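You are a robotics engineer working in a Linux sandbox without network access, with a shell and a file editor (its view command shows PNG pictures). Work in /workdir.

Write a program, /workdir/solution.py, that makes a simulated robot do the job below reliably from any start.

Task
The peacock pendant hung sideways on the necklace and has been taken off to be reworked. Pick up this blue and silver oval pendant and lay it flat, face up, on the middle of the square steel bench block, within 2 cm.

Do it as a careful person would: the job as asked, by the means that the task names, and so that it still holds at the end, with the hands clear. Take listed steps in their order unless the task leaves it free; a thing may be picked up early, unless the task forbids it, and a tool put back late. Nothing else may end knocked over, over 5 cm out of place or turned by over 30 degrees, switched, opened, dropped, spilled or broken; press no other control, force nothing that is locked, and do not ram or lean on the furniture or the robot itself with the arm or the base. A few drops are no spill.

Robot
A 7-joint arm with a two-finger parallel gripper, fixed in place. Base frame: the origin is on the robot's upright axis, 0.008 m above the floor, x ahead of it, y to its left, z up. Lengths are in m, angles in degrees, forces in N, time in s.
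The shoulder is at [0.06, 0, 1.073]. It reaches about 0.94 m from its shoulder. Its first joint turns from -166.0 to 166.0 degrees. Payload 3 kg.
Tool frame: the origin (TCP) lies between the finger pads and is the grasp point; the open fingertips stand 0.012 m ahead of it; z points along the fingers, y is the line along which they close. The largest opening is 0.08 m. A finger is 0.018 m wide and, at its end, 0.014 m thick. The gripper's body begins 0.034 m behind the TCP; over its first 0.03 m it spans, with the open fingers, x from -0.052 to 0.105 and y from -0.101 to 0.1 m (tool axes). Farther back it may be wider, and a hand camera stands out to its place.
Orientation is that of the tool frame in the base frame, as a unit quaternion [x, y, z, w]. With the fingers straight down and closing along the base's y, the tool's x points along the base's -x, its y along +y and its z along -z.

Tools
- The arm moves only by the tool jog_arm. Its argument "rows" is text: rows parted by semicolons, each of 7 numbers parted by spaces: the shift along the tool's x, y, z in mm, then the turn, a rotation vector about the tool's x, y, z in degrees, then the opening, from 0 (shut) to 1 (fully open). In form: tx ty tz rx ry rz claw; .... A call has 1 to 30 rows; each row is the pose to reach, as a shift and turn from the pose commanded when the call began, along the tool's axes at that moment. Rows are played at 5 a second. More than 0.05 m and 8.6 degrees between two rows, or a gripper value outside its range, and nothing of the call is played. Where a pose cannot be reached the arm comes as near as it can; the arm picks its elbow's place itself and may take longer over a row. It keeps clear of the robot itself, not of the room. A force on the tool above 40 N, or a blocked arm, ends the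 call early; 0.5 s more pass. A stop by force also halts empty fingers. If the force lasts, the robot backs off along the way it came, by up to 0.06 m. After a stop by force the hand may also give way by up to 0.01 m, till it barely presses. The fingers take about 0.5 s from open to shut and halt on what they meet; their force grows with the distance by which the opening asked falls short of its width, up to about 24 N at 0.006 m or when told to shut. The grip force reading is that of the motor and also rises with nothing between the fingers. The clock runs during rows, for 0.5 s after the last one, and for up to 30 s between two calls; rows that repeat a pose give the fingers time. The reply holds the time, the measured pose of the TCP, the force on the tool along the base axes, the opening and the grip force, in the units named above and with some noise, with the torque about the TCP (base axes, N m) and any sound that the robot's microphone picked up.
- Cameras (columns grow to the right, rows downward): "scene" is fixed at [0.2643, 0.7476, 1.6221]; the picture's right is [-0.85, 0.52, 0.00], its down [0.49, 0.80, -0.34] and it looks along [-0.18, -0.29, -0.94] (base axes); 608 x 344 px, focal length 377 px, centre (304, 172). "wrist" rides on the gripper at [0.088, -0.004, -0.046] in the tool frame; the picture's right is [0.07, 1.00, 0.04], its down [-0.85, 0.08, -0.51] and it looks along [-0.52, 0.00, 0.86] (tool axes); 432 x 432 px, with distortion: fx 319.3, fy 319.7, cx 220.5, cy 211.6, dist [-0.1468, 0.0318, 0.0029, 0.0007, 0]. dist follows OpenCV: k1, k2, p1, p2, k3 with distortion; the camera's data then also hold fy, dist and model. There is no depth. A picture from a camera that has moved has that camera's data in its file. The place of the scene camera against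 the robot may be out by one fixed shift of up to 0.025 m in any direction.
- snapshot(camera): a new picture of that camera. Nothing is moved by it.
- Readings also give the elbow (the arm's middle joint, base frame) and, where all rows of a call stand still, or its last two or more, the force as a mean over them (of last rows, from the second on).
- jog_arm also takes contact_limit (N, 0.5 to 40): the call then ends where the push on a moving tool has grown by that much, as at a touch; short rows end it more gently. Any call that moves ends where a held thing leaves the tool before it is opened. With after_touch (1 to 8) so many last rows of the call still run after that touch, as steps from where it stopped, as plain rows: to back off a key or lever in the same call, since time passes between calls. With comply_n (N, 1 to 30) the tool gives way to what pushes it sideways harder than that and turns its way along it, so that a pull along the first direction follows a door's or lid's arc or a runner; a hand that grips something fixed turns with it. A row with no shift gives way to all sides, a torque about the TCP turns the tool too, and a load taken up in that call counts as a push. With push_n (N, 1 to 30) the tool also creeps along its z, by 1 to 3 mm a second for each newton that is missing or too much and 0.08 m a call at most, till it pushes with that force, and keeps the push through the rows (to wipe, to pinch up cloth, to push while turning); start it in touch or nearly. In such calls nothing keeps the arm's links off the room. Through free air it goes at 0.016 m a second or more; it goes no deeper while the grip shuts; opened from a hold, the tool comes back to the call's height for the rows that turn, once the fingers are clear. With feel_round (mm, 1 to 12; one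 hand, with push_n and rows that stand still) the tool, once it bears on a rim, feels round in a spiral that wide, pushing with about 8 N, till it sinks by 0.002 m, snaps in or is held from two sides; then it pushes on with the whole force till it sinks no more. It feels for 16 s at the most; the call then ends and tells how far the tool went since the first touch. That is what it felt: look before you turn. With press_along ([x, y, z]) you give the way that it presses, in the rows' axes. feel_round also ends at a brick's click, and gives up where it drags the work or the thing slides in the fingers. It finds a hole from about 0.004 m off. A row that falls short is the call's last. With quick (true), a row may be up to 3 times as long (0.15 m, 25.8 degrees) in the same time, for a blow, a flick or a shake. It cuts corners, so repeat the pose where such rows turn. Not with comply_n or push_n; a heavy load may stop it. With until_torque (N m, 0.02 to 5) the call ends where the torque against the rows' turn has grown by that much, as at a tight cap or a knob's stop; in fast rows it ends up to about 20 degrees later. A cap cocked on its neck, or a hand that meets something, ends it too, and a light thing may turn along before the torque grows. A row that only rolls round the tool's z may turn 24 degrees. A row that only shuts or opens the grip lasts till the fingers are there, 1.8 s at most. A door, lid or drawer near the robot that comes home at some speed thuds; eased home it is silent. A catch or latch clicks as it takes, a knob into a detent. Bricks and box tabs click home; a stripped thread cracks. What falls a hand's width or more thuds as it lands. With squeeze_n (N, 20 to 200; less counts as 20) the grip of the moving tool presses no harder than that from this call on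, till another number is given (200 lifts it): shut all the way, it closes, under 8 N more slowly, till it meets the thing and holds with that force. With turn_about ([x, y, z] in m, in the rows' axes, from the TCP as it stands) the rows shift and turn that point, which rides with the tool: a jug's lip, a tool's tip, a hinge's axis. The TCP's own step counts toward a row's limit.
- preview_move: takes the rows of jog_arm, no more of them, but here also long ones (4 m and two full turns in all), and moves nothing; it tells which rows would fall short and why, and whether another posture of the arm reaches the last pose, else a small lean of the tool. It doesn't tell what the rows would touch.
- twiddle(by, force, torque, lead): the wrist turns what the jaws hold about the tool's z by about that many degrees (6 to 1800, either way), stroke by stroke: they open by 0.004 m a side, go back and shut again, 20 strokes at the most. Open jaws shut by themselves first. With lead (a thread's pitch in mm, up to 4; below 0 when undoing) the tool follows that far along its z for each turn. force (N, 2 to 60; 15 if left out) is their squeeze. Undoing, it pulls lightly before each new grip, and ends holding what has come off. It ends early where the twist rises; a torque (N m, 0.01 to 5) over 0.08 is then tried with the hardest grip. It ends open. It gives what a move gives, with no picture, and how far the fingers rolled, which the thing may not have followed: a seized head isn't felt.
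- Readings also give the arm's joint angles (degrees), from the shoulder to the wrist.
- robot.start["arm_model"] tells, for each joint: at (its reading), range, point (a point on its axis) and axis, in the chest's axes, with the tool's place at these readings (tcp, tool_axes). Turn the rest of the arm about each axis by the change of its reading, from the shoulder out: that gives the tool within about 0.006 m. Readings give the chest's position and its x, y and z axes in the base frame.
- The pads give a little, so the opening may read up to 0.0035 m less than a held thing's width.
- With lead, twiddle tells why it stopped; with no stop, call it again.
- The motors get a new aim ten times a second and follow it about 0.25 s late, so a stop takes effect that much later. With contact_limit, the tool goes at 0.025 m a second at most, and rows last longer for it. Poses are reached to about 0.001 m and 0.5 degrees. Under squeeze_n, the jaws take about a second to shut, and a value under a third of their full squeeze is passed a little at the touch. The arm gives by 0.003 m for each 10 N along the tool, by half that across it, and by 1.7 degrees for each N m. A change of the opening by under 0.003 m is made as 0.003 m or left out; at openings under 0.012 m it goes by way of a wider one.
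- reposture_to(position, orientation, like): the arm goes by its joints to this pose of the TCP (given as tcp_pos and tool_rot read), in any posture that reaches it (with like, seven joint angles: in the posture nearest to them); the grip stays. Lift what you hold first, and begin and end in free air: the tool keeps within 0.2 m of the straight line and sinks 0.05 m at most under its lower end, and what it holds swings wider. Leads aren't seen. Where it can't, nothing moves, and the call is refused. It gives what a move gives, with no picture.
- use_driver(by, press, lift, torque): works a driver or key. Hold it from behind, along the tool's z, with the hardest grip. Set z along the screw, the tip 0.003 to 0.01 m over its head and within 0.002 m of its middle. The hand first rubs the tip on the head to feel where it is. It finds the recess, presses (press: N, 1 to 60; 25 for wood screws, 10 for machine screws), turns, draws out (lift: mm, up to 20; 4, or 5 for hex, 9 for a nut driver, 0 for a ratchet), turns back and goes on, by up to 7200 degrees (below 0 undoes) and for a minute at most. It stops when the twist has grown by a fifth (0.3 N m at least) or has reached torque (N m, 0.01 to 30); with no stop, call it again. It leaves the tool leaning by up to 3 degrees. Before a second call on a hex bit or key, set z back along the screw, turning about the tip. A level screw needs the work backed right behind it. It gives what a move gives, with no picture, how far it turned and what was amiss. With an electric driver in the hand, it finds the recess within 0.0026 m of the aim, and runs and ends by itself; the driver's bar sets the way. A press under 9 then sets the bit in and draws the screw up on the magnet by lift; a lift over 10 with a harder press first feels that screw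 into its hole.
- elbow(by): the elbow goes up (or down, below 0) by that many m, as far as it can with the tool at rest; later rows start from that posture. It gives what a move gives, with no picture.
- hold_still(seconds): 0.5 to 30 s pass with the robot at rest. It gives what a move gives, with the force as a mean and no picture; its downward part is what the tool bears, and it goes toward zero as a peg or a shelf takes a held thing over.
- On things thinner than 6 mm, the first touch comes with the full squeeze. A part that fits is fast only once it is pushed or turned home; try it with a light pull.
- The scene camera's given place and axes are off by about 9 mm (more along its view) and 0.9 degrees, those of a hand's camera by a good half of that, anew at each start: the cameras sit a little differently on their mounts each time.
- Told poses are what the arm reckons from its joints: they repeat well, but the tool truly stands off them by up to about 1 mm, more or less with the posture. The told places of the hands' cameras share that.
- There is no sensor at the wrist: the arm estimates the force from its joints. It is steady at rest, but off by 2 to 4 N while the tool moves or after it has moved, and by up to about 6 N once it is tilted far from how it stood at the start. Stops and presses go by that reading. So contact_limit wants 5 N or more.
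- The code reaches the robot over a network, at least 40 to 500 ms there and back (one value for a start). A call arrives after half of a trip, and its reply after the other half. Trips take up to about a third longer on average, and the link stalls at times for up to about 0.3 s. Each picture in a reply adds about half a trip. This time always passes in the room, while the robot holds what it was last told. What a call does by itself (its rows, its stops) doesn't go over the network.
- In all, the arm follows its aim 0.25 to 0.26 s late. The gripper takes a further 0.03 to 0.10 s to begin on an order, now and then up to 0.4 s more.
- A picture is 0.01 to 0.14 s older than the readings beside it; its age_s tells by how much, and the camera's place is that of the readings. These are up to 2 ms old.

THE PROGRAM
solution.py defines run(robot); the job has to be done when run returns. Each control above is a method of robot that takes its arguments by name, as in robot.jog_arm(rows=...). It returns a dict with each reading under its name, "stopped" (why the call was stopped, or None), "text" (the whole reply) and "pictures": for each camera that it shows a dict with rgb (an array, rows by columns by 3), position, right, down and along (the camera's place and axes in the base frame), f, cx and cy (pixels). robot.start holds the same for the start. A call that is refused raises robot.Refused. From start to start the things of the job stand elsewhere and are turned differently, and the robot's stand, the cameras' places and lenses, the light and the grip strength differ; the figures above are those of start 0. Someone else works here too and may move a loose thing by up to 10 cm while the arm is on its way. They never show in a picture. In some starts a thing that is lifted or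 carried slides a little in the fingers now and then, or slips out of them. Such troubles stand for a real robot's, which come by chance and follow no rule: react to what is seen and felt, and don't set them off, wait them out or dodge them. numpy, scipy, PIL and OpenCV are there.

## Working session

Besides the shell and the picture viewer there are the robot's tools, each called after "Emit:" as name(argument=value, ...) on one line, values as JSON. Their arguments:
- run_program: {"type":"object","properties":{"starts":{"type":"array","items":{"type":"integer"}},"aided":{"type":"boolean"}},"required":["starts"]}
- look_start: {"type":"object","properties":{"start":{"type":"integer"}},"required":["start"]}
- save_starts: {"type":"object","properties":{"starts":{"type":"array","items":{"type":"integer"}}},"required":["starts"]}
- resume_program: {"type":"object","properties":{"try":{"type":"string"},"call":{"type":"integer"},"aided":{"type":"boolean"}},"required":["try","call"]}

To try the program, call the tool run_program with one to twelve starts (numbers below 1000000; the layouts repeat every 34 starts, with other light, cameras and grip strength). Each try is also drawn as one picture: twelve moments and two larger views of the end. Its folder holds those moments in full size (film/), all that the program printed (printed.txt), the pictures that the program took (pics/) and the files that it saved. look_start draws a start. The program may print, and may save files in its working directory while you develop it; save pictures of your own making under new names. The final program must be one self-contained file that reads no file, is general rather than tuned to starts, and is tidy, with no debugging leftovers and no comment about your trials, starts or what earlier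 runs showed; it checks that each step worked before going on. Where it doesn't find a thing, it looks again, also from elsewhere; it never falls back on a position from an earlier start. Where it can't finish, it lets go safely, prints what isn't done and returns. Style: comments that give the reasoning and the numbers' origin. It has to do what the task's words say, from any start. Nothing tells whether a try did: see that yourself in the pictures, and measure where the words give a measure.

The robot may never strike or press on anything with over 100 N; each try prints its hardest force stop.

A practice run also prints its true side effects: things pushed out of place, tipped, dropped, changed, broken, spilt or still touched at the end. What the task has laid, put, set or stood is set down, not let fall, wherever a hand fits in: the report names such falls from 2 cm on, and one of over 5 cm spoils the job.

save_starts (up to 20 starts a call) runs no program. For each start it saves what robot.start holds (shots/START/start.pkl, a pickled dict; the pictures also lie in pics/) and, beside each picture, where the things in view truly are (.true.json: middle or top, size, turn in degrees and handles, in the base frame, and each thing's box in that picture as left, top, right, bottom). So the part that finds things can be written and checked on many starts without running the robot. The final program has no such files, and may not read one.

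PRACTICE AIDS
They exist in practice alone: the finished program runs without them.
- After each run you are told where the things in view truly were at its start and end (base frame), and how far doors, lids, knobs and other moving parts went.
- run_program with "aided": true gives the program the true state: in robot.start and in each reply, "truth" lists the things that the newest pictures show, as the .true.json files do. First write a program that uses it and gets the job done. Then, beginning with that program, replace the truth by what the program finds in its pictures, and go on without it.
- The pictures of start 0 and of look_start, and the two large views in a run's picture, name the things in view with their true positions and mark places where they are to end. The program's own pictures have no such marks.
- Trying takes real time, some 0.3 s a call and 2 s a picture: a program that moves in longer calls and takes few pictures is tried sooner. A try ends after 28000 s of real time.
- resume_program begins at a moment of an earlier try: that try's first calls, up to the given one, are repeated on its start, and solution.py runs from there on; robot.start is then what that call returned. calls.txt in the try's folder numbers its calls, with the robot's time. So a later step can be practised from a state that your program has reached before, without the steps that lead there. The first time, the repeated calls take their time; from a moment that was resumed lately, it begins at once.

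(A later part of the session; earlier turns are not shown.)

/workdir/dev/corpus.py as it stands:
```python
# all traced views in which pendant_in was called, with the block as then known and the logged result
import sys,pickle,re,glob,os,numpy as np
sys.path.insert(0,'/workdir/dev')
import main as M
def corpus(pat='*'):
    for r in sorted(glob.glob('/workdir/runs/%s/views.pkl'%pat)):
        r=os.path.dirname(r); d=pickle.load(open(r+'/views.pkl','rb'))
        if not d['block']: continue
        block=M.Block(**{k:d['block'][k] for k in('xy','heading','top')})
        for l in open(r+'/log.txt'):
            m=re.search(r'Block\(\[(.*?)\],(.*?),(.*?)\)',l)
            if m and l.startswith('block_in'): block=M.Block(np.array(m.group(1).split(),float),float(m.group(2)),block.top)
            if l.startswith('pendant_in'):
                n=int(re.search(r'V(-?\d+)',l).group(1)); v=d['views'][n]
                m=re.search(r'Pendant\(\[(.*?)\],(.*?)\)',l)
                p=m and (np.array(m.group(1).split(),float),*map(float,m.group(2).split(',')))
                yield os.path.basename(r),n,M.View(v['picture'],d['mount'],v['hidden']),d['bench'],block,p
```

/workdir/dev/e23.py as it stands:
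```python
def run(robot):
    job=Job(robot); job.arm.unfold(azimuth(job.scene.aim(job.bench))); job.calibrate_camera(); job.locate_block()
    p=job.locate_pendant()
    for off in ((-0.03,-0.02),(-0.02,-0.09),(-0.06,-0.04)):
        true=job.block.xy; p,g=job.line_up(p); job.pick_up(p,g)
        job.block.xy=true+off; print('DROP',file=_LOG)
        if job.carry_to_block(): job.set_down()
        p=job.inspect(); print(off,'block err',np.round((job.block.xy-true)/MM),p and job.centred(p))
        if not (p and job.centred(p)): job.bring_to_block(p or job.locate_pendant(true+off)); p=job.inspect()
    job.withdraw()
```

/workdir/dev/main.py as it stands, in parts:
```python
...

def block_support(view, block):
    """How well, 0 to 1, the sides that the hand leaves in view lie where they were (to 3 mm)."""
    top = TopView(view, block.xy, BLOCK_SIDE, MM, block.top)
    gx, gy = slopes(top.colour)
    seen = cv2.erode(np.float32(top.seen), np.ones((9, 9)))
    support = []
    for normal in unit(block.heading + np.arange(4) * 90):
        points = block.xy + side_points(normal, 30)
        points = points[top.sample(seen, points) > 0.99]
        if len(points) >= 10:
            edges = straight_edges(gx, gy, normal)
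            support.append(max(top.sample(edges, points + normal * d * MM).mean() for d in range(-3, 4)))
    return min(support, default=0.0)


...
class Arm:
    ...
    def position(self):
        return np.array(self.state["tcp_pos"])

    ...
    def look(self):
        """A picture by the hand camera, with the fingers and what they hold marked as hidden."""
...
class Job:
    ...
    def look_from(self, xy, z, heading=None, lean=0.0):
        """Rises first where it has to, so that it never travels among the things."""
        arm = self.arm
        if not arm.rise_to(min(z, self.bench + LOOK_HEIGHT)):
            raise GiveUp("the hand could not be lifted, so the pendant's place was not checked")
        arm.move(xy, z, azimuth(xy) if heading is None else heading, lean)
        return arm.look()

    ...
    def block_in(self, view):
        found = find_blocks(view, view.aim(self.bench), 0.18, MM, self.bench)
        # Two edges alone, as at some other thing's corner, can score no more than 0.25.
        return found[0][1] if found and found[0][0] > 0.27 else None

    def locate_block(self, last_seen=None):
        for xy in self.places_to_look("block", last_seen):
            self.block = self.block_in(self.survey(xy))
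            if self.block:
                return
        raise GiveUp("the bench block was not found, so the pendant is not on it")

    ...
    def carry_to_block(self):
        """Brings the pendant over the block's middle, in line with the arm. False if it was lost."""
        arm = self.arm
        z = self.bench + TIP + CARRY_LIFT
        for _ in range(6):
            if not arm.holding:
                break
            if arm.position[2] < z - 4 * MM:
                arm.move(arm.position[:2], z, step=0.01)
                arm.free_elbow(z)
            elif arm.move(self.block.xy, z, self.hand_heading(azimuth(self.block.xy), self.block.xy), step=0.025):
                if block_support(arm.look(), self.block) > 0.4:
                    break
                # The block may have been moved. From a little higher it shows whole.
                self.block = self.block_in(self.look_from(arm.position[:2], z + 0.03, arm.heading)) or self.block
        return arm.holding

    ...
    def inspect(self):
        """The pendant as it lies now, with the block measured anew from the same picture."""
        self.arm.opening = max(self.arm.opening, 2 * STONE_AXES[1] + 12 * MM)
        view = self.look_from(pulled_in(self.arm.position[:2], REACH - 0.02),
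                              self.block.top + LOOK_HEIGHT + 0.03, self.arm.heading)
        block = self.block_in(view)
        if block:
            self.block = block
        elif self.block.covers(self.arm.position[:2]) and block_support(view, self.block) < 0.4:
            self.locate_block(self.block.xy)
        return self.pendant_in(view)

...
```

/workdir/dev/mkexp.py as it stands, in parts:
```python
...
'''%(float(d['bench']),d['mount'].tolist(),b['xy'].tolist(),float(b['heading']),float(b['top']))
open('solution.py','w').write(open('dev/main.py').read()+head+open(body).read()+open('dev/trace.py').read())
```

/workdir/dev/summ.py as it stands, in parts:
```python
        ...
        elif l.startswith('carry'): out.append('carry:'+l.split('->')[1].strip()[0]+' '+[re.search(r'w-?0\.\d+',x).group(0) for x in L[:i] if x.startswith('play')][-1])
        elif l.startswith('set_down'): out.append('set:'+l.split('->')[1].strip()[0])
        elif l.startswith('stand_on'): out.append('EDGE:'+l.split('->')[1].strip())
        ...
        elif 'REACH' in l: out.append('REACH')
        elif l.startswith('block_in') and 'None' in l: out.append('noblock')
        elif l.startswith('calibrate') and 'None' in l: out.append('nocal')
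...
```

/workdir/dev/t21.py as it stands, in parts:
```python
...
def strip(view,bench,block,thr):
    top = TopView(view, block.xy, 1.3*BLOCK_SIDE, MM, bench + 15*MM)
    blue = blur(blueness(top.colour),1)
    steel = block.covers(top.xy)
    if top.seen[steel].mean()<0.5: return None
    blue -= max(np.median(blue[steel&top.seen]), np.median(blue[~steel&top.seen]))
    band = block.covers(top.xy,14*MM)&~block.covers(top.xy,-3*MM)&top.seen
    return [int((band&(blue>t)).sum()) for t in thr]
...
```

```bash
cd /workdir && grep -h "^block_\|DROP\|set_down" runs/041_start18/log.txt | sed 's/,Block(.*)) / /' | cut -c1-80 | tr '\n' ';' | cut -c1-2500
```

```text
block_in (,V5) -> Block([0.3096 0.6952],76,0.7715) ;
```

```bash
cd /workdir && grep -h "^block_\|DROP\|set_down" runs/041_start19/log.txt | sed 's/,Block(.*)) / /; s/block_//' | cut -c1-80 | tr '\n' ';' | cut -c1-1500; grep -l "^block_support.*-> 0 " runs/*/log.txt | tr '\n' ' '; python dev/pv.py 041_start19:9,10,12 >/dev/null
```

```text
in (,V5) -> Block([0.2776 0.7014],44,0.7749) ;DROP;support (V12 -> 0.2018 ;in (,V13) -> None ;support (V14 -> 0.1949 ;in (,V15) -> None ;support (V16 -> 0.2451 ;in (,V17) -> None ;support (V18 -> 0.2273 ;in (,V19) -> None ;support (V20 -> 0.2384 ;in (,V21) -> None ;set_down  -> None ;in (,V22) -> Block([0.2775 0.7026],44,0.7749) ;support (V27 -> 0.9338 ;set_down  -> None ;in (,V29) -> Block([0.2765 0.7006],44,0.7749) ;in (,V30) -> Block([0.2765 0.7015],44,0.7749) ;DROP;support (V33 -> 0.1713 ;in (,V34) -> None ;support (V35 -> 0.1853 ;in (,V36) -> None ;support (V37 -> 0.1991 ;in (,V38) -> None ;support (V39 -> 0.2049 ;in (,V40) -> None ;support (V41 -> 0.1709 ;in (,V42) -> None ;set_down  -> None ;in (,V43) -> Block([0.2737 0.6982],44,0.7749) ;support (V46 -> 0.9556 ;set_down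  -> None ;in (,V47) -> Block([0.2766 0.7001],44,0.7749) ;in (,V48) -> Block([0.2759 0.7003],44,0.7749) ;DROP;support (V51 -> 0.2149 ;in (,V52) -> None ;support (V53 -> 0.2084 ;in (,V54) -> None ;support (V55 -> 0.2284 ;in (,V56) -> None ;support (V57 -> 0.2159 ;in (,V58) -> None ;support (V59 -> 0.2202 ;in (,V60) -> None ;set_down  -> None ;in (,V61) -> Block([0.2756 0.6996],44,0.7749) ;support (V64 -> 0.9929 ;set_down  -> None ;in (,V65) -> Block([0.2766 0.7004],44,0.7749) ;in (,V66) -> Block([0.2754 0.7002],44,0.7749) ;
runs/007_start107/log.txt runs/007_start108/log.txt runs/011_start107/log.txt 
```

View /tmp/c.png

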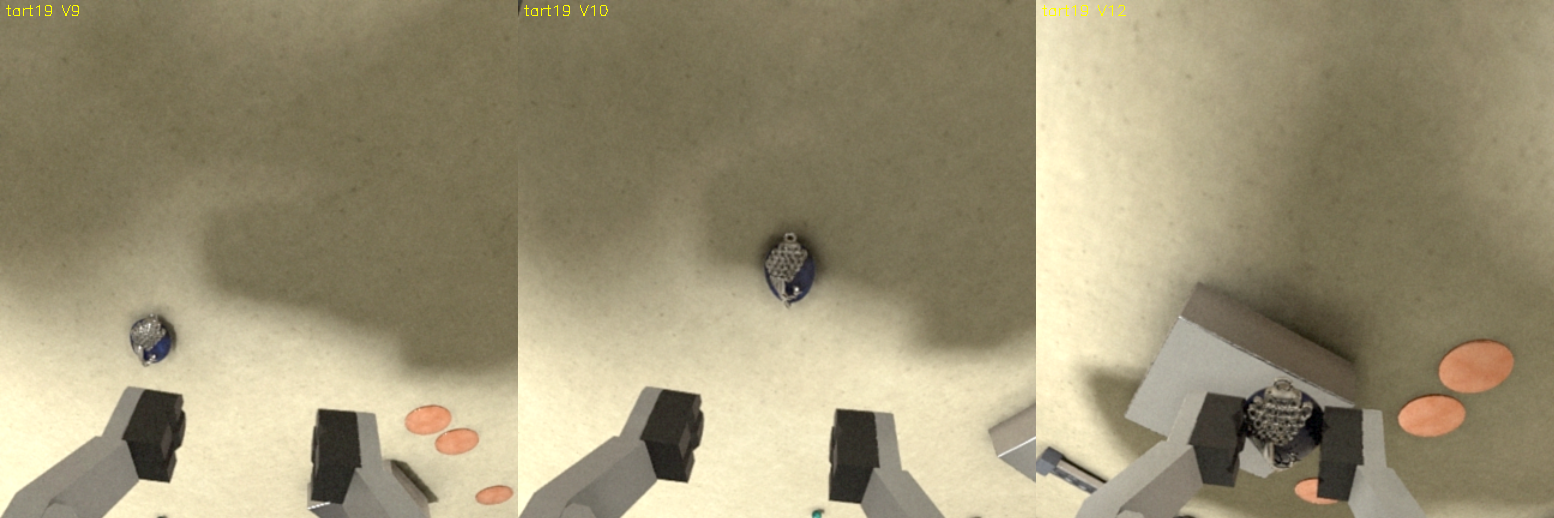

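```bash
cd /workdir && python - <<'E'
s=open('dev/main.py').read()
def rep(a,b):
    global s
    assert s.count(a)==1,(s.count(a),a)
    s=s.replace(a,b)
rep('''                if block_support(arm.look(), self.block) > 0.4:
                    break
                # The block may have been moved. From a little higher it shows whole.
                self.block = self.block_in(self.look_from(arm.position[:2], z + 0.03, arm.heading)) or self.block
''','''                if block_in_place(arm.look(), self.block):
                    break
                self.locate_block(self.block.xy)
''')
rep('''block_support(view, self.block) < 0.4:''','''not block_in_place(view, self.block):''')
rep('''def block_support(view, block):
    """How well, 0 to 1, the sides that the hand leaves in view lie where they were (to 3 mm)."""
''','''def block_in_place(view, block):
    """Whether the sides that the hand leaves in view still lie where they were, to 3 mm."""
''')
rep('''    return min(support, default=0.0)
''','''    return min(support, default=0.0) > 0.4  # a full edge gives 1, and the bench's grain about 0.2
''')
open('dev/main.py','w').write(s)
t=open('dev/trace.py').read().replace('block_support','block_in_place'); open('dev/trace.py','w').write(t)
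t=open('dev/summ.py').read().replace("l.startswith('block_in') and 'None' in l: out.append('noblock')","l.startswith('block_in ') and 'None' in l: out.append('noblock')\n        elif l.startswith('block_in_place') and 'False' in l: out.append('MOVEDBLOCK')").replace("out.append('set:'+l.split('->')[1].strip()[0])","out.append('set')"); open('dev/summ.py','w').write(t)
t=open('dev/corpus.py').read().replace("l.startswith('block_in')","l.startswith('block_in ')"); open('dev/corpus.py','w').write(t)
E
cat dev/main.py dev/e23.py dev/trace.py > solution.py; grep -B1 -A1 "passed its" runs/041_start19/log.txt runs/039*/log.txt | grep "passed its" | cut -c1-100
```

```text
runs/041_start19/log.txt:play (18) -> False t239.0 [0.2754, 0.701, 0.7863] h73 w0.0207 F[1.0, -1.1, 
runs/039_start13/log.txt:play (1) -> False t634.4 [0.3691, 0.6811, 0.7956] h64 w0.0365 F[1.9, 1.1, 0
runs/039_start13/log.txt:play (8) -> False t636.0 [0.3682, 0.6808, 0.7948] h65 w0.0354 F[2.3, 0.1, 0
runs/039_start15/log.txt:play (1) -> False t224.4 [0.3421, 0.6685, 0.7987] h79 w0.0343 F[1.2, 0.0, 1
runs/039_start17/log.txt:play (8) -> False t507.4 [0.3205, 0.6902, 0.7933] h76 w0.0317 F[0.6, 0.9, -
runs/039_start17/log.txt:play (18) -> False t655.2 [0.2913, 0.6923, 0.7932] h72 w0.0205 F[0.1, 1.5, 
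```

Emit:
run_program(starts=[19], aided=true)

```text
start 19: the program ran to its end; ended at 106 s after 80 calls; force stops 0; side effects: none; picture: runs/042_start19/film.png
truly, at the start (base frame, m): peacock pendant middle [0.1, 0.607, 0.76], turned 95.0 degrees; bench block face top [0.276, 0.702, 0.774], turned -52.0 degrees; copper disc middle [0.187, 0.711, 0.755], turned -57.0 degrees; copper disc middle [0.205, 0.738, 0.755], turned 13.0 degrees; steel bench block middle [0.276, 0.702, 0.764], turned -46.0 degrees
truly, at the end (base frame, m): peacock pendant middle [0.276, 0.703, 0.779], turned 163.0 degrees; bench block face top [0.277, 0.702, 0.774], turned -51.0 degrees; steel bench block middle [0.277, 0.702, 0.764], turned -45.0 degrees; turquoise bead middle [0.378, 0.548, 0.759], turned 57.0 degrees; copper disc middle [0.187, 0.711, 0.755], turned -57.0 degrees; copper disc middle [0.205, 0.738, 0.755], turned 13.0 degrees; carnelian bead middle [0.393, 0.67, 0.759], turned -101.0 degrees; flat-nose pliers middle [0.477, 0.59, 0.759], turned -13.0 degrees; copper disc middle [0.263, 0.795, 0.755], turned -3.0 degrees; flat-nose pliers handle middle [0.478, 0.626, 0.759], turned to -0.0 degrees (shut 17.0, open 0.0); digital caliper middle [0.362, 0.821, 0.759], turned -58.0 degrees; caliper slide middle [0.357, 0.851, 0.761], slid to 0.022 (shut 0.0, open 0.1); chain-nose pliers middle [0.557, 0.461, 0.759], turned -57.0 degrees; stone bead link middle [0.52, 0.738, 0.763], turned -76.0 degrees; stone bead link middle [0.536, 0.739, 0.763], turned -101.0 degrees; chasing hammer middle [0.185, 0.887, 0.767], turned 33.0 degrees
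truly, parts that move: flat-nose pliers handle turns from 17 (shut) to 0 (open) degrees: -0 at the start, -0 to -0 on the way, -0 at the end; caliper slide slides from 0 (shut) to 100 (open) mm: 22 at the start, 22 to 22 on the way, 22 at the end; chain-nose pliers handle turns from 17 (shut) to 0 (open) degrees: -0 at the start, -0 to -0 on the way, -0 at the end
(-0.03, -0.02) block err [-1. -0.] True
(-0.02, -0.09) block err [ 0. -0.] True
(-0.06, -0.04) block err [-0.  1.] True
```

```bash
cd /workdir && cp dev/main.py dev/main_v6.py && cat dev/main.py dev/trace.py > solution.py
```

```text
(no output)
```

Emit:
run_program(starts=[306,307,308,309,310,312,313,315,317,318,319,320])

```text
start 306: the program ran to its end; ended at 58 s after 33 calls; force stops 0; side effects: none; picture: runs/043_start306/film.png
truly, at the start (base frame, m): peacock pendant middle [0.299, 0.437, 0.757], turned 134.0 degrees; bench block face top [0.362, 0.672, 0.771], turned -54.0 degrees
truly, at the end (base frame, m): peacock pendant middle [0.362, 0.671, 0.776], turned 156.0 degrees; bench block face top [0.362, 0.672, 0.771], turned -54.0 degrees; turquoise bead middle [0.421, 0.558, 0.756], turned 60.0 degrees; steel bench block middle [0.362, 0.672, 0.761], turned -48.0 degrees; copper disc middle [0.246, 0.691, 0.752], turned -66.0 degrees; copper disc middle [0.318, 0.745, 0.752], turned -41.0 degrees; copper disc middle [0.357, 0.774, 0.752], turned 10.0 degrees; flat-nose pliers middle [0.559, 0.606, 0.756], turned 21.0 degrees; flat-nose pliers handle middle [0.538, 0.637, 0.756], turned to -0.0 degrees (shut 17.0, open 0.0); carnelian bead middle [0.537, 0.691, 0.756], turned 3.0 degrees; digital caliper middle [0.463, 0.826, 0.756], turned -81.0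 degrees; stone bead link middle [0.587, 0.745, 0.76], turned -82.0 degrees; caliper slide middle [0.471, 0.856, 0.758], slid to 0.022 (shut 0.0, open 0.1); chain-nose pliers middle [0.634, 0.393, 0.756], turned -82.0 degrees; stone bead link middle [0.603, 0.745, 0.76], turned -107.0 degrees; chasing hammer middle [0.282, 0.836, 0.764], turned 86.0 degrees
truly, parts that move: flat-nose pliers handle turns from 17 (shut) to 0 (open) degrees: -0 at the start, -0 to -0 on the way, -0 at the end; chain-nose pliers handle turns from 17 (shut) to 0 (open) degrees: -0 at the start, -0 to -0 on the way, -0 at the end; caliper slide slides from 0 (shut) to 100 (open) mm: 22 at the start, 22 to 22 on the way, 22 at the end
Done: the pendant lies face up on the middle of the bench block.

start 307: the program ran to its end; ended at 52 s after 33 calls; force stops 0; side effects: none; picture: runs/043_start307/film.png
truly, at the start (base frame, m): peacock pendant middle [0.464, 0.375, 0.772], turned -101.0 degrees; bench block face top [0.433, 0.654, 0.785], turned -62.0 degrees; copper disc middle [0.335, 0.65, 0.767], turned -97.0 degrees
truly, at the end (base frame, m): peacock pendant middle [0.432, 0.653, 0.791], turned -30.0 degrees; bench block face top [0.433, 0.654, 0.785], turned -62.0 degrees; turquoise bead middle [0.471, 0.511, 0.77], turned 47.0 degrees; copper disc middle [0.335, 0.65, 0.767], turned -97.0 degrees; steel bench block middle [0.433, 0.654, 0.775], turned -56.0 degrees; flat-nose pliers handle middle [0.513, 0.491, 0.77], turned to -0.0 degrees (shut 17.0, open 0.0); flat-nose pliers middle [0.544, 0.472, 0.77], turned 45.0 degrees; copper disc middle [0.396, 0.737, 0.767], turned -32.0 degrees; copper disc middle [0.376, 0.754, 0.767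], turned -33.0 degrees; caliper slide middle [0.478, 0.794, 0.772], slid to 0.022 (shut 0.0, open 0.1); digital caliper middle [0.502, 0.776, 0.77], turned -12.0 degrees; chasing hammer middle [0.337, 0.79, 0.778], turned 53.0 degrees; chain-nose pliers handle middle [0.64, 0.35, 0.77], turned to -0.0 degrees (shut 17.0, open 0.0); stone bead link middle [0.679, 0.623, 0.774], turned -71.0 degrees; chain-nose pliers middle [0.651, 0.316, 0.77], turned 5.0 degrees; stone bead link middle [0.694, 0.625, 0.774], turned -96.0 degrees
truly, parts that move: flat-nose pliers handle turns from 17 (shut) to 0 (open) degrees: -0 at the start, -0 to -0 on the way, -0 at the end; chain-nose pliers handle turns from 17 (shut) to 0 (open) degrees: -0 at the start, -0 to -0 on the way, -0 at the end; caliper slide slides from 0 (shut) to 100 (open) mm: 22 at the start, 22 to 22 on the way, 22 at the end
Done: the pendant lies face up on the middle of the bench block.

start 308: the program ran to its end; ended at 68 s after 40 calls; force stops 0; side effects: none; picture: runs/043_start308/film.png
truly, at the start (base frame, m): peacock pendant middle [0.164, 0.454, 0.766], turned -142.0 degrees; bench block face top [0.314, 0.704, 0.779], turned -56.0 degrees
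truly, at the end (base frame, m): peacock pendant middle [0.314, 0.705, 0.785], turned 162.0 degrees; bench block face top [0.314, 0.704, 0.779], turned -56.0 degrees; steel bench block middle [0.314, 0.704, 0.77], turned -50.0 degrees; turquoise bead middle [0.431, 0.633, 0.764], turned -47.0 degrees; flat-nose pliers handle middle [0.455, 0.529, 0.765], turned to -0.0 degrees (shut 17.0, open 0.0); copper disc middle [0.224, 0.769, 0.761], turned -67.0 degrees; copper disc middle [0.272, 0.781, 0.761], turned -77.0 degrees; flat-nose pliers middle [0.488, 0.534, 0.765], turned 84.0 degrees; copper disc middle [0.276, 0.811, 0.761], turned -81.0 degrees; carnelian bead middle [0.469, 0.721, 0.764], turned -46.0 degrees; chain-nose pliers middle [0.566, 0.43, 0.765], turned -61.0 degrees; stone bead link middle [0.548, 0.709, 0.769], turned -63.0 degrees; caliper slide middle [0.386, 0.866, 0.767], slid to 0.022 (shut 0.0, open 0.1); stone bead link middle [0.563, 0.714, 0.769], turned -88.0 degrees; chasing hammer middle [0.184, 0.878, 0.773], turned 21.0 degrees; chain-nose pliers handle middle [0.593, 0.453, 0.765], turned to -0.0 degrees (shut 17.0, open 0.0)
truly, parts that move: flat-nose pliers handle turns from 17 (shut) to 0 (open) degrees: -0 at the start, -0 to -0 on the way, -0 at the end; chain-nose pliers handle turns from 17 (shut) to 0 (open) degrees: -0 at the start, -0 to -0 on the way, -0 at the end; caliper slide slides from 0 (shut) to 100 (open) mm: 22 at the start, 22 to 22 on the way, 22 at the end
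Done: the pendant lies face up on the middle of the bench block.

start 309: the program ran to its end; ended at 65 s after 41 calls; force stops 0; side effects: none; picture: runs/043_start309/film.png
truly, at the start (base frame, m): peacock pendant middle [0.418, 0.46, 0.772], turned -73.0 degrees; bench block face top [0.375, 0.657, 0.785], turned -52.0 degrees; chain-nose pliers middle [0.623, 0.333, 0.77], turned -22.0 degrees
truly, at the end (base frame, m): peacock pendant middle [0.378, 0.658, 0.791], turned -52.0 degrees; bench block face top [0.375, 0.657, 0.785], turned -52.0 degrees; turquoise bead middle [0.384, 0.546, 0.77], turned 12.0 degrees; steel bench block middle [0.375, 0.657, 0.776], turned -46.0 degrees; copper disc middle [0.29, 0.706, 0.767], turned -25.0 degrees; carnelian bead middle [0.48, 0.611, 0.77], turned -10.0 degrees; flat-nose pliers handle middle [0.516, 0.536, 0.771], turned to -0.0 degrees (shut 17.0, open 0.0); flat-nose pliers middle [0.536, 0.506, 0.771], turned 20.0 degrees; copper disc middle [0.293, 0.739, 0.767], turned -35.0 degrees; copper disc middle [0.337, 0.759, 0.767], turned -73.0 degrees; stone bead link middle [0.554, 0.641, 0.774], turned -59.0 degrees; stone bead link middle [0.569, 0.647, 0.774], turned -84.0 degrees; caliper slide middle [0.394, 0.819, 0.773], slid to 0.022 (shut 0.0, open 0.1); turquoise bead middle [0.596, 0.64, 0.775], turned 119.0 degrees; turquoise bead middle [0.585, 0.669, 0.775], turned 25.0 degrees; tiger eye bead middle [0.579, 0.687, 0.776], turned 72.0 degrees
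truly, parts that move: flat-nose pliers handle turns from 17 (shut) to 0 (open) degrees: -0 at the start, -0 to -0 on the way, -0 at the end; chain-nose pliers handle turns from 17 (shut) to 0 (open) degrees: -0 at the start, -0 to -0 on the way, -0 at the end; bead box lid turns from 0 (shut) to 105 (open) degrees: 105 at the start, 105 to 105 on the way, 105 at the end; caliper slide slides from 0 (shut) to 100 (open) mm: 22 at the start, 22 to 22 on the way, 22 at the end; white task lamp switch turns from 0 (shut) to 60 (open) degrees: 60 at the start, 60 to 60 on the way, 60 at the end; large jump ring end turns from 0 (shut) to 35 (open) degrees: 0 at the start, 0 to 0 on the way, 0 at the end; large jump ring end turns from 0 (shut) to 35 (open) degrees: 0 at the start, 0 to 0 on the way, 0 at the end; large jump ring end turns from 0 (shut) to 35 (open) degrees: -0 at the start, -0 to -0 on the way, -0 at the end
Done: the pendant lies face up on the middle of the bench block.

start 310: the program ran to its end; ended at 49 s after 33 calls; force stops 0; side effects: none; picture: runs/043_start310/film.png
truly, at the start (base frame, m): peacock pendant middle [0.204, 0.528, 0.769], turned 176.0 degrees; bench block face top [0.391, 0.723, 0.782], turned -37.0 degrees
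truly, at the end (base frame, m): peacock pendant middle [0.39, 0.723, 0.788], turned 157.0 degrees; bench block face top [0.391, 0.723, 0.782], turned -37.0 degrees; turquoise bead middle [0.405, 0.611, 0.767], turned 3.0 degrees; copper disc middle [0.317, 0.725, 0.764], turned -67.0 degrees; steel bench block middle [0.391, 0.723, 0.772], turned -31.0 degrees; carnelian bead middle [0.474, 0.667, 0.767], turned -9.0 degrees; copper disc middle [0.296, 0.764, 0.764], turned -12.0 degrees; flat-nose pliers handle middle [0.558, 0.594, 0.767], turned to -0.0 degrees (shut 17.0, open 0.0); flat-nose pliers middle [0.591, 0.584, 0.767], turned 59.0 degrees; copper disc middle [0.402, 0.837, 0.764], turned -76.0 degrees; howlite bead middle [0.584, 0.75, 0.771], turned -14.0 degrees; howlite bead middle [0.59, 0.767, 0.771], turned 127.0 degrees; howlite bead middle [0.615, 0.742, 0.771], turned 80.0 degrees; digital caliper middle [0.449, 0.894, 0.767], turned -92.0 degrees; tiger eye bead middle [0.633, 0.738, 0.773], turned 33.0 degrees; jasper bead middle [0.609, 0.782, 0.772], turned 174.0 degrees
truly, parts that move: flat-nose pliers handle turns from 17 (shut) to 0 (open) degrees: -0 at the start, -0 to -0 on the way, -0 at the end; chain-nose pliers handle turns from 17 (shut) to 0 (open) degrees: -0 at the start, -0 to -0 on the way, -0 at the end; caliper slide slides from 0 (shut) to 100 (open) mm: 22 at the start, 22 to 22 on the way, 22 at the end
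Done: the pendant lies face up on the middle of the bench block.

start 312: the program ran to its end; ended at 88 s after 57 calls; force stops 0; side effects: none; picture: runs/043_start312/film.png
truly, at the start (base frame, m): peacock pendant middle [0.411, 0.458, 0.759], turned -122.0 degrees; bench block face top [0.308, 0.745, 0.773], turned -36.0 degrees; chain-nose pliers middle [0.601, 0.483, 0.758], turned -29.0 degrees; chain-nose pliers handle middle [0.611, 0.517, 0.758], turned to -0.0 degrees (shut 17.0, open 0.0); stone bead link middle [0.718, 0.399, 0.758], turned -173.0 degrees; round pendant blank middle [0.766, 0.345, 0.755], turned 141.0 degrees; wire-wrapped silk bead middle [0.68, 0.508, 0.759], turned -76.0 degrees; wire-wrapped silk bead middle [0.774, 0.415, 0.759], turned -40.0 degrees
truly, at the end (base frame, m): peacock pendant middle [0.308, 0.745, 0.778], turned -18.0 degrees; bench block face top [0.308, 0.745, 0.773], turned -36.0 degrees; copper disc middle [0.226, 0.723, 0.754], turned 20.0 degrees; steel bench block middle [0.308, 0.745, 0.763], turned -30.0 degrees; turquoise bead middle [0.414, 0.693, 0.758], turned -20.0 degrees; flat-nose pliers middle [0.511, 0.657, 0.758], turned -11.0 degrees; copper disc middle [0.239, 0.826, 0.754], turned -59.0 degrees; carnelian bead middle [0.464, 0.734, 0.758], turned -95.0 degrees; copper disc middle [0.31, 0.833, 0.754], turned -49.0 degrees; flat-nose pliers handle middle [0.51, 0.695, 0.759], turned to -0.0 degrees (shut 17.0, open 0.0); chain-nose pliers middle [0.601, 0.483, 0.758], turned -29.0 degrees; chasing hammer middle [0.207, 0.857, 0.766], turned 69.0 degrees; caliper slide middle [0.357, 0.913, 0.76], slid to 0.022 (shut 0.0, open 0.1); digital caliper middle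 [0.381, 0.893, 0.758], turned -16.0 degrees; stone bead link middle [0.587, 0.745, 0.762], turned -24.0 degrees; howlite bead middle [0.54, 0.825, 0.762], turned 60.0 degrees
truly, parts that move: chain-nose pliers handle turns from 17 (shut) to 0 (open) degrees: -0 at the start, -0 to -0 on the way, -0 at the end; flat-nose pliers handle turns from 17 (shut) to 0 (open) degrees: -0 at the start, -0 to -0 on the way, -0 at the end; caliper slide slides from 0 (shut) to 100 (open) mm: 22 at the start, 22 to 22 on the way, 22 at the end
Done: the pendant lies face up on the middle of the bench block.

start 313: the program ran to its end; ended at 49 s after 33 calls; force stops 0; side effects: none; picture: runs/043_start313/film.png
truly, at the start (base frame, m): peacock pendant middle [0.321, 0.624, 0.775], turned 43.0 degrees; bench block face top [0.485, 0.621, 0.788], turned -34.0 degrees; copper disc middle [0.4, 0.661, 0.77], turned -70.0 degrees; copper disc middle [0.426, 0.672, 0.77], turned -54.0 degrees; steel bench block middle [0.485, 0.621, 0.779], turned -28.0 degrees; turquoise bead middle [0.527, 0.554, 0.773], turned 4.0 degrees
truly, at the end (base frame, m): peacock pendant middle [0.485, 0.621, 0.794], turned -32.0 degrees; bench block face top [0.485, 0.621, 0.788], turned -34.0 degrees; turquoise bead middle [0.527, 0.554, 0.773], turned 4.0 degrees; steel bench block middle [0.485, 0.621, 0.779], turned -28.0 degrees; copper disc middle [0.4, 0.661, 0.77], turned -70.0 degrees; copper disc middle [0.426, 0.672, 0.77], turned -54.0 degrees; carnelian bead middle [0.612, 0.545, 0.773], turned -1.0 degrees; copper disc middle [0.542, 0.659, 0.77], turned -95.0 degrees; flat-nose pliers middle [0.648, 0.466, 0.774], turned -31.0 degrees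; flat-nose pliers handle middle [0.659, 0.5, 0.774], turned to -0.0 degrees (shut 17.0, open 0.0); caliper slide middle [0.518, 0.736, 0.776], slid to 0.022 (shut 0.0, open 0.1); digital caliper middle [0.541, 0.715, 0.774], turned -18.0 degrees; chain-nose pliers handle middle [0.682, 0.295, 0.774], turned to -0.0 degrees (shut 17.0, open 0.0); chasing hammer middle [0.352, 0.807, 0.782], turned 27.0 degrees; howlite bead middle [0.728, 0.634, 0.777], turned 83.0 degrees; chain-nose pliers middle [0.691, 0.257, 0.774], turned -1.0 degrees
truly, parts that move: caliper slide slides from 0 (shut) to 100 (open) mm: 22 at the start, 22 to 22 on the way, 22 at the end; flat-nose pliers handle turns from 17 (shut) to 0 (open) degrees: -0 at the start, -0 to -0 on the way, -0 at the end; chain-nose pliers handle turns from 17 (shut) to 0 (open) degrees: -0 at the start, -0 to -0 on the way, -0 at the end
Done: the pendant lies face up on the middle of the bench block.

start 315: the program ran to its end; ended at 57 s after 38 calls; force stops 0; side effects: none; picture: runs/043_start315/film.png
truly, at the start (base frame, m): peacock pendant middle [0.115, 0.653, 0.771], turned -123.0 degrees; bench block face top [0.419, 0.686, 0.784], turned -49.0 degrees; steel bench block middle [0.419, 0.686, 0.774], turned -43.0 degrees
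truly, at the end (base frame, m): peacock pendant middle [0.418, 0.685, 0.79], turned 153.0 degrees; bench block face top [0.419, 0.686, 0.784], turned -49.0 degrees; steel bench block middle [0.419, 0.686, 0.774], turned -43.0 degrees; turquoise bead middle [0.478, 0.642, 0.769], turned 40.0 degrees; carnelian bead middle [0.486, 0.707, 0.769], turned -40.0 degrees; flat-nose pliers middle [0.592, 0.551, 0.769], turned -29.0 degrees; copper disc middle [0.342, 0.774, 0.766], turned -28.0 degrees; copper disc middle [0.43, 0.773, 0.766], turned -80.0 degrees; copper disc middle [0.372, 0.79, 0.766], turned 5.0 degrees; flat-nose pliers handle middle [0.601, 0.584, 0.769], turned to -0.0 degrees (shut 17.0, open 0.0); howlite bead middle [0.611, 0.681, 0.773], turned 60.0 degrees; tiger eye bead middle [0.627, 0.671, 0.775], turned 13.0 degrees; chasing hammer middle [0.278, 0.796, 0.777], turned 52.0 degrees; stone bead link middle [0.658, 0.6, 0.773], turned -24.0 degrees; tiger eye bead middle [0.652, 0.652, 0.775], turned 107.0 degrees; jasper bead middle [0.619, 0.721, 0.774], turned 154.0 degrees
truly, parts that move: flat-nose pliers handle turns from 17 (shut) to 0 (open) degrees: -0 at the start, -0 to -0 on the way, -0 at the end; chain-nose pliers handle turns from 17 (shut) to 0 (open) degrees: -0 at the start, -0 to -0 on the way, -0 at the end; caliper slide slides from 0 (shut) to 100 (open) mm: 22 at the start, 22 to 22 on the way, 22 at the end; bead box lid turns from 0 (shut) to 105 (open) degrees: 105 at the start, 105 to 105 on the way, 105 at the end; large jump ring end turns from 0 (shut) to 35 (open) degrees: 0 at the start, 0 to 0 on the way, 0 at the end
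Done: the pendant lies face up on the middle of the bench block.

start 317: the program ran to its end; ended at 76 s after 42 calls; force stops 0; side effects: none; picture: runs/043_start317/film.png
truly, at the start (base frame, m): peacock pendant middle [0.221, 0.686, 0.762], turned -147.0 degrees; bench block face top [0.467, 0.651, 0.775], turned -62.0 degrees; flat-nose pliers middle [0.559, 0.473, 0.761], turned -5.0 degrees; flat-nose pliers handle middle [0.554, 0.511, 0.761], turned to -0.0 degrees (shut 17.0, open 0.0); turquoise bead middle [0.528, 0.593, 0.76], turned -40.0 degrees; copper disc middle [0.368, 0.649, 0.757], turned -56.0 degrees; steel bench block middle [0.467, 0.651, 0.766], turned -56.0 degrees; carnelian bead middle [0.623, 0.587, 0.76], turned -17.0 degrees; copper disc middle [0.508, 0.699, 0.757], turned -65.0 degrees; copper disc middle [0.439, 0.74, 0.757], turned -87.0 degrees
truly, at the end (base frame, m): peacock pendant middle [0.467, 0.652, 0.781], turned 147.0 degrees; bench block face top [0.467, 0.651, 0.775], turned -62.0 degrees; copper disc middle [0.368, 0.649, 0.757], turned -56.0 degrees; steel bench block middle [0.467, 0.651, 0.766], turned -56.0 degrees; flat-nose pliers middle [0.559, 0.473, 0.761], turned -5.0 degrees; turquoise bead middle [0.528, 0.593, 0.76], turned -40.0 degrees; flat-nose pliers handle middle [0.554, 0.511, 0.761], turned to -0.0 degrees (shut 17.0, open 0.0); copper disc middle [0.508, 0.699, 0.757], turned -65.0 degrees; copper disc middle [0.439, 0.74, 0.757], turned -87.0 degrees; carnelian bead middle [0.623, 0.587, 0.76], turned -17.0 degrees; digital caliper middle [0.579, 0.721, 0.761], turned -70.0 degrees; caliper slide middle [0.581, 0.752, 0.763], slid to 0.022 (shut 0.0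, open 0.1); howlite bead middle [0.678, 0.679, 0.764], turned -2.0 degrees; howlite bead middle [0.68, 0.696, 0.764], turned 139.0 degrees; chasing hammer middle [0.401, 0.802, 0.769], turned 54.0 degrees; howlite bead middle [0.695, 0.694, 0.764], turned 45.0 degrees
truly, parts that move: flat-nose pliers handle turns from 17 (shut) to 0 (open) degrees: -0 at the start, -0 to -0 on the way, -0 at the end; caliper slide slides from 0 (shut) to 100 (open) mm: 22 at the start, 22 to 22 on the way, 22 at the end; bead box lid turns from 0 (shut) to 105 (open) degrees: 93 at the start, 93 to 93 on the way, 93 at the end; white task lamp switch turns from 0 (shut) to 60 (open) degrees: 60 at the start, 60 to 60 on the way, 60 at the end; chain-nose pliers handle turns from 17 (shut) to 0 (open) degrees: -0 at the start, -0 to -0 on the way, -0 at the end
Done: the pendant lies face up on the middle of the bench block.

start 318: the program ran to its end; ended at 74 s after 40 calls; force stops 0; side effects: none; picture: runs/043_start318/film.png
truly, at the start (base frame, m): peacock pendant middle [0.268, 0.39, 0.759], turned -30.0 degrees; bench block face top [0.301, 0.674, 0.772], turned -60.0 degrees
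truly, at the end (base frame, m): peacock pendant middle [0.301, 0.672, 0.778], turned -23.0 degrees; bench block face top [0.301, 0.674, 0.772], turned -60.0 degrees; turquoise bead middle [0.354, 0.605, 0.757], turned -40.0 degrees; steel bench block middle [0.301, 0.674, 0.762], turned -54.0 degrees; carnelian bead middle [0.433, 0.617, 0.757], turned -15.0 degrees; flat-nose pliers handle middle [0.447, 0.595, 0.757], turned to -0.0 degrees (shut 17.0, open 0.0); copper disc middle [0.269, 0.749, 0.754], turned -100.0 degrees; copper disc middle [0.273, 0.775, 0.754], turned -60.0 degrees; flat-nose pliers middle [0.482, 0.588, 0.757], turned 66.0 degrees; copper disc middle [0.303, 0.786, 0.754], turned -60.0 degrees; digital caliper middle [0.361, 0.78, 0.757], turned -82.0 degrees; caliper slide middle [0.369, 0.81, 0.759], slid to 0.022 (shut 0.0, open 0.1); chasing hammer middle [0.228, 0.803, 0.765], turned 78.0 degrees; stone bead link middle [0.524, 0.764, 0.761], turned -92.0 degrees; stone bead link middle [0.54, 0.761, 0.761], turned -117.0 degrees; turquoise bead middle [0.559, 0.74, 0.762], turned 86.0 degrees
truly, parts that move: flat-nose pliers handle turns from 17 (shut) to 0 (open) degrees: -0 at the start, -0 to -0 on the way, -0 at the end; caliper slide slides from 0 (shut) to 100 (open) mm: 22 at the start, 22 to 22 on the way, 22 at the end; chain-nose pliers handle turns from 17 (shut) to 0 (open) degrees: -0 at the start, -0 to -0 on the way, -0 at the end
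Done: the pendant lies face up on the middle of the bench block.

start 319: the program ran to its end; ended at 97 s after 59 calls; force stops 0; side effects: none; picture: runs/043_start319/film.png
truly, at the start (base frame, m): peacock pendant middle [0.294, 0.567, 0.768], turned -170.0 degrees; bench block face top [0.365, 0.701, 0.782], turned -40.0 degrees; flat-nose pliers handle middle [0.429, 0.532, 0.767], turned to -0.0 degrees (shut 17.0, open 0.0); flat-nose pliers middle [0.467, 0.534, 0.767], turned 80.0 degrees; steel bench block middle [0.365, 0.701, 0.772], turned -34.0 degrees; chain-nose pliers middle [0.667, 0.349, 0.767], turned -66.0 degrees; copper disc middle [0.267, 0.732, 0.763], turned 6.0 degrees
truly, at the end (base frame, m): peacock pendant middle [0.366, 0.694, 0.787], turned 71.0 degrees; bench block face top [0.365, 0.701, 0.782], turned -40.0 degrees; flat-nose pliers handle middle [0.429, 0.532, 0.767], turned to -0.0 degrees (shut 17.0, open 0.0); steel bench block middle [0.365, 0.701, 0.772], turned -34.0 degrees; turquoise bead middle [0.436, 0.64, 0.767], turned -32.0 degrees; flat-nose pliers middle [0.467, 0.534, 0.767], turned 80.0 degrees; copper disc middle [0.267, 0.732, 0.763], turned 6.0 degrees; copper disc middle [0.3, 0.76, 0.763], turned 1.0 degrees; copper disc middle [0.327, 0.784, 0.763], turned -91.0 degrees; digital caliper middle [0.431, 0.824, 0.767], turned -26.0 degrees; caliper slide middle [0.411, 0.848, 0.769], slid to 0.022 (shut 0.0, open 0.1); chasing hammer middle [0.274, 0.893, 0.775], turned 51.0 degrees; chain-nose pliers middle [0.667, 0.349, 0.767], turned -66.0 degrees
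truly, parts that move: flat-nose pliers handle turns from 17 (shut) to 0 (open) degrees: -0 at the start, -0 to -0 on the way, -0 at the end; caliper slide slides from 0 (shut) to 100 (open) mm: 22 at the start, 22 to 22 on the way, 22 at the end
Done: the pendant lies face up on the middle of the bench block.

start 320: the program ran to its end; ended at 52 s after 33 calls; force stops 1, the hardest at 40 N; side effects: none; picture: runs/043_start320/film.png
truly, at the start (base frame, m): peacock pendant middle [0.467, 0.278, 0.764], turned 169.0 degrees; bench block face top [0.432, 0.612, 0.777], turned -56.0 degrees; steel bench block middle [0.432, 0.612, 0.768], turned -50.0 degrees; turquoise bead middle [0.531, 0.559, 0.762], turned 38.0 degrees; copper disc middle [0.41, 0.67, 0.759], turned -7.0 degrees; copper disc middle [0.373, 0.688, 0.759], turned -80.0 degrees; flat-nose pliers middle [0.599, 0.444, 0.763], turned -26.0 degrees; carnelian bead middle [0.537, 0.601, 0.762], turned -32.0 degrees; copper disc middle [0.47, 0.673, 0.759], turned -104.0 degrees; flat-nose pliers handle middle [0.608, 0.482, 0.763], turned to -0.0 degrees (shut 17.0, open 0.0); digital caliper middle [0.5, 0.761, 0.763], turned -96.0 degrees; chain-nose pliers middle [0.654, 0.292, 0.762], turned -107.0 degrees
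truly, at the end (base frame, m): peacock pendant middle [0.432, 0.611, 0.783], turned 148.0 degrees; bench block face top [0.432, 0.612, 0.777], turned -56.0 degrees; steel bench block middle [0.432, 0.612, 0.768], turned -50.0 degrees; turquoise bead middle [0.531, 0.559, 0.762], turned 38.0 degrees; copper disc middle [0.41, 0.67, 0.759], turned -7.0 degrees; copper disc middle [0.373, 0.688, 0.759], turned -80.0 degrees; carnelian bead middle [0.537, 0.601, 0.762], turned -32.0 degrees; copper disc middle [0.47, 0.673, 0.759], turned -104.0 degrees; flat-nose pliers middle [0.599, 0.444, 0.763], turned -26.0 degrees; flat-nose pliers handle middle [0.608, 0.482, 0.763], turned to -0.0 degrees (shut 17.0, open 0.0); digital caliper middle [0.5, 0.761, 0.763], turned -96.0 degrees; stone bead link middle [0.641, 0.642, 0.766], turned -79.0 degrees; caliper slide middle [0.515, 0.787, 0.765], slid to 0.022 (shut 0.0, open 0.1); stone bead link middle [0.657, 0.643, 0.766], turned -104.0 degrees; chasing hammer middle [0.336, 0.789, 0.771], turned 35.0 degrees; turquoise bead middle [0.681, 0.627, 0.767], turned 99.0 degrees
truly, parts that move: flat-nose pliers handle turns from 17 (shut) to 0 (open) degrees: -0 at the start, -0 to -0 on the way, -0 at the end; chain-nose pliers handle turns from 17 (shut) to 0 (open) degrees: -0 at the start, -0 to -0 on the way, -0 at the end; bead box catch turns from 0 (shut) to 30 (open) degrees: -0 at the start, -0 to -0 on the way, -0 at the end; caliper slide slides from 0 (shut) to 100 (open) mm: 22 at the start, 22 to 22 on the way, 22 at the end; bead box lid turns from 0 (shut) to 105 (open) degrees: 92.5 at the start, 92.5 to 92.5 on the way, 92.5 at the end
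Done: the pendant lies face up on the middle of the bench block.
```

```bash
cd /workdir && python dev/summ.py 043 | sed 's/:-\?0\.[0-9]*,0\.[0-9]*,h-\?[0-9]*,/:/g; s/,b[01]\.[0-9]*//g; s/w0.0/w/g'
```

```text
306 V6:o0.71 V7:o0.76 G(0,0,0.007) pick:True w205 carry:T w205 set V10:o0.74
307 V6:o0.74 V7:o0.65 G(0,0,0.007) pick:True w205 carry:T w205 set V10:o0.65
308 noblock noblock REACH V9:o0.35 V10:o0.62 G(0,0,0.007) pick:True w206 carry:T w206 set V13:o0.67
309 V6:o0.61 V7:o0.64 G(0,0,0.007) V8:NONE V9:o0.46 V10:o0.63 G(30,0,0.007) pick:True w224 carry:T w224 set V13:o0.57
310 V6:o0.67 V7:o0.61 G(0,0,0.007) pick:True w199 carry:T w199 set V10:o0.69
312 V6:o0.69 V7:o0.70 G(0,0,0.007) pick:True w205 SLIP carry:F w000 noblock V9:o0.70 V10:o0.62 G(0,0,0.007) pick:True w202 SLIP carry:F w000 V12:o0.70 V13:o0.70 G(0,0,0.007) pick:True w205 carry:T w205 set V16:o0.68
313 V6:o0.68 V7:o0.70 G(0,0,0.007) pick:True w204 carry:T w204 set V10:o0.64
315 V6:o0.41 V7:o0.57 G(0,0,0.007) V8:o0.38 V9:o0.52 G(0,0,0.007) pick:True w206 carry:T w206 set V12:o0.68
317 noblock noblock noblock V10:o0.57 V11:o0.67 G(0,0,0.007) pick:True w200 carry:T w200 set V14:o0.71
318 V6:o0.72 V7:o0.66 G(0,0,0.007) V8:NONE V9:o0.46 V10:o0.66 G(0,0,0.007) pick:True w201 carry:T w201 set V13:o0.60
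319 V6:o0.55 V7:o0.66 G(0,0,0.007) pick:True w205 SLIP carry:F w000 noblock V9:o0.65 V10:o0.62 G(0,0,0.007) pick:True w205 SLIP carry:F w000 noblock V12:o0.66 V13:o0.64 G(0,0,0.007) pick:True w205 carry:T w068 LAY set V17:o0.64
320 V6:o0.55 V7:o0.71 G(0,0,0.007) pick:True w210 carry:T w210 set V10:o0.69
```

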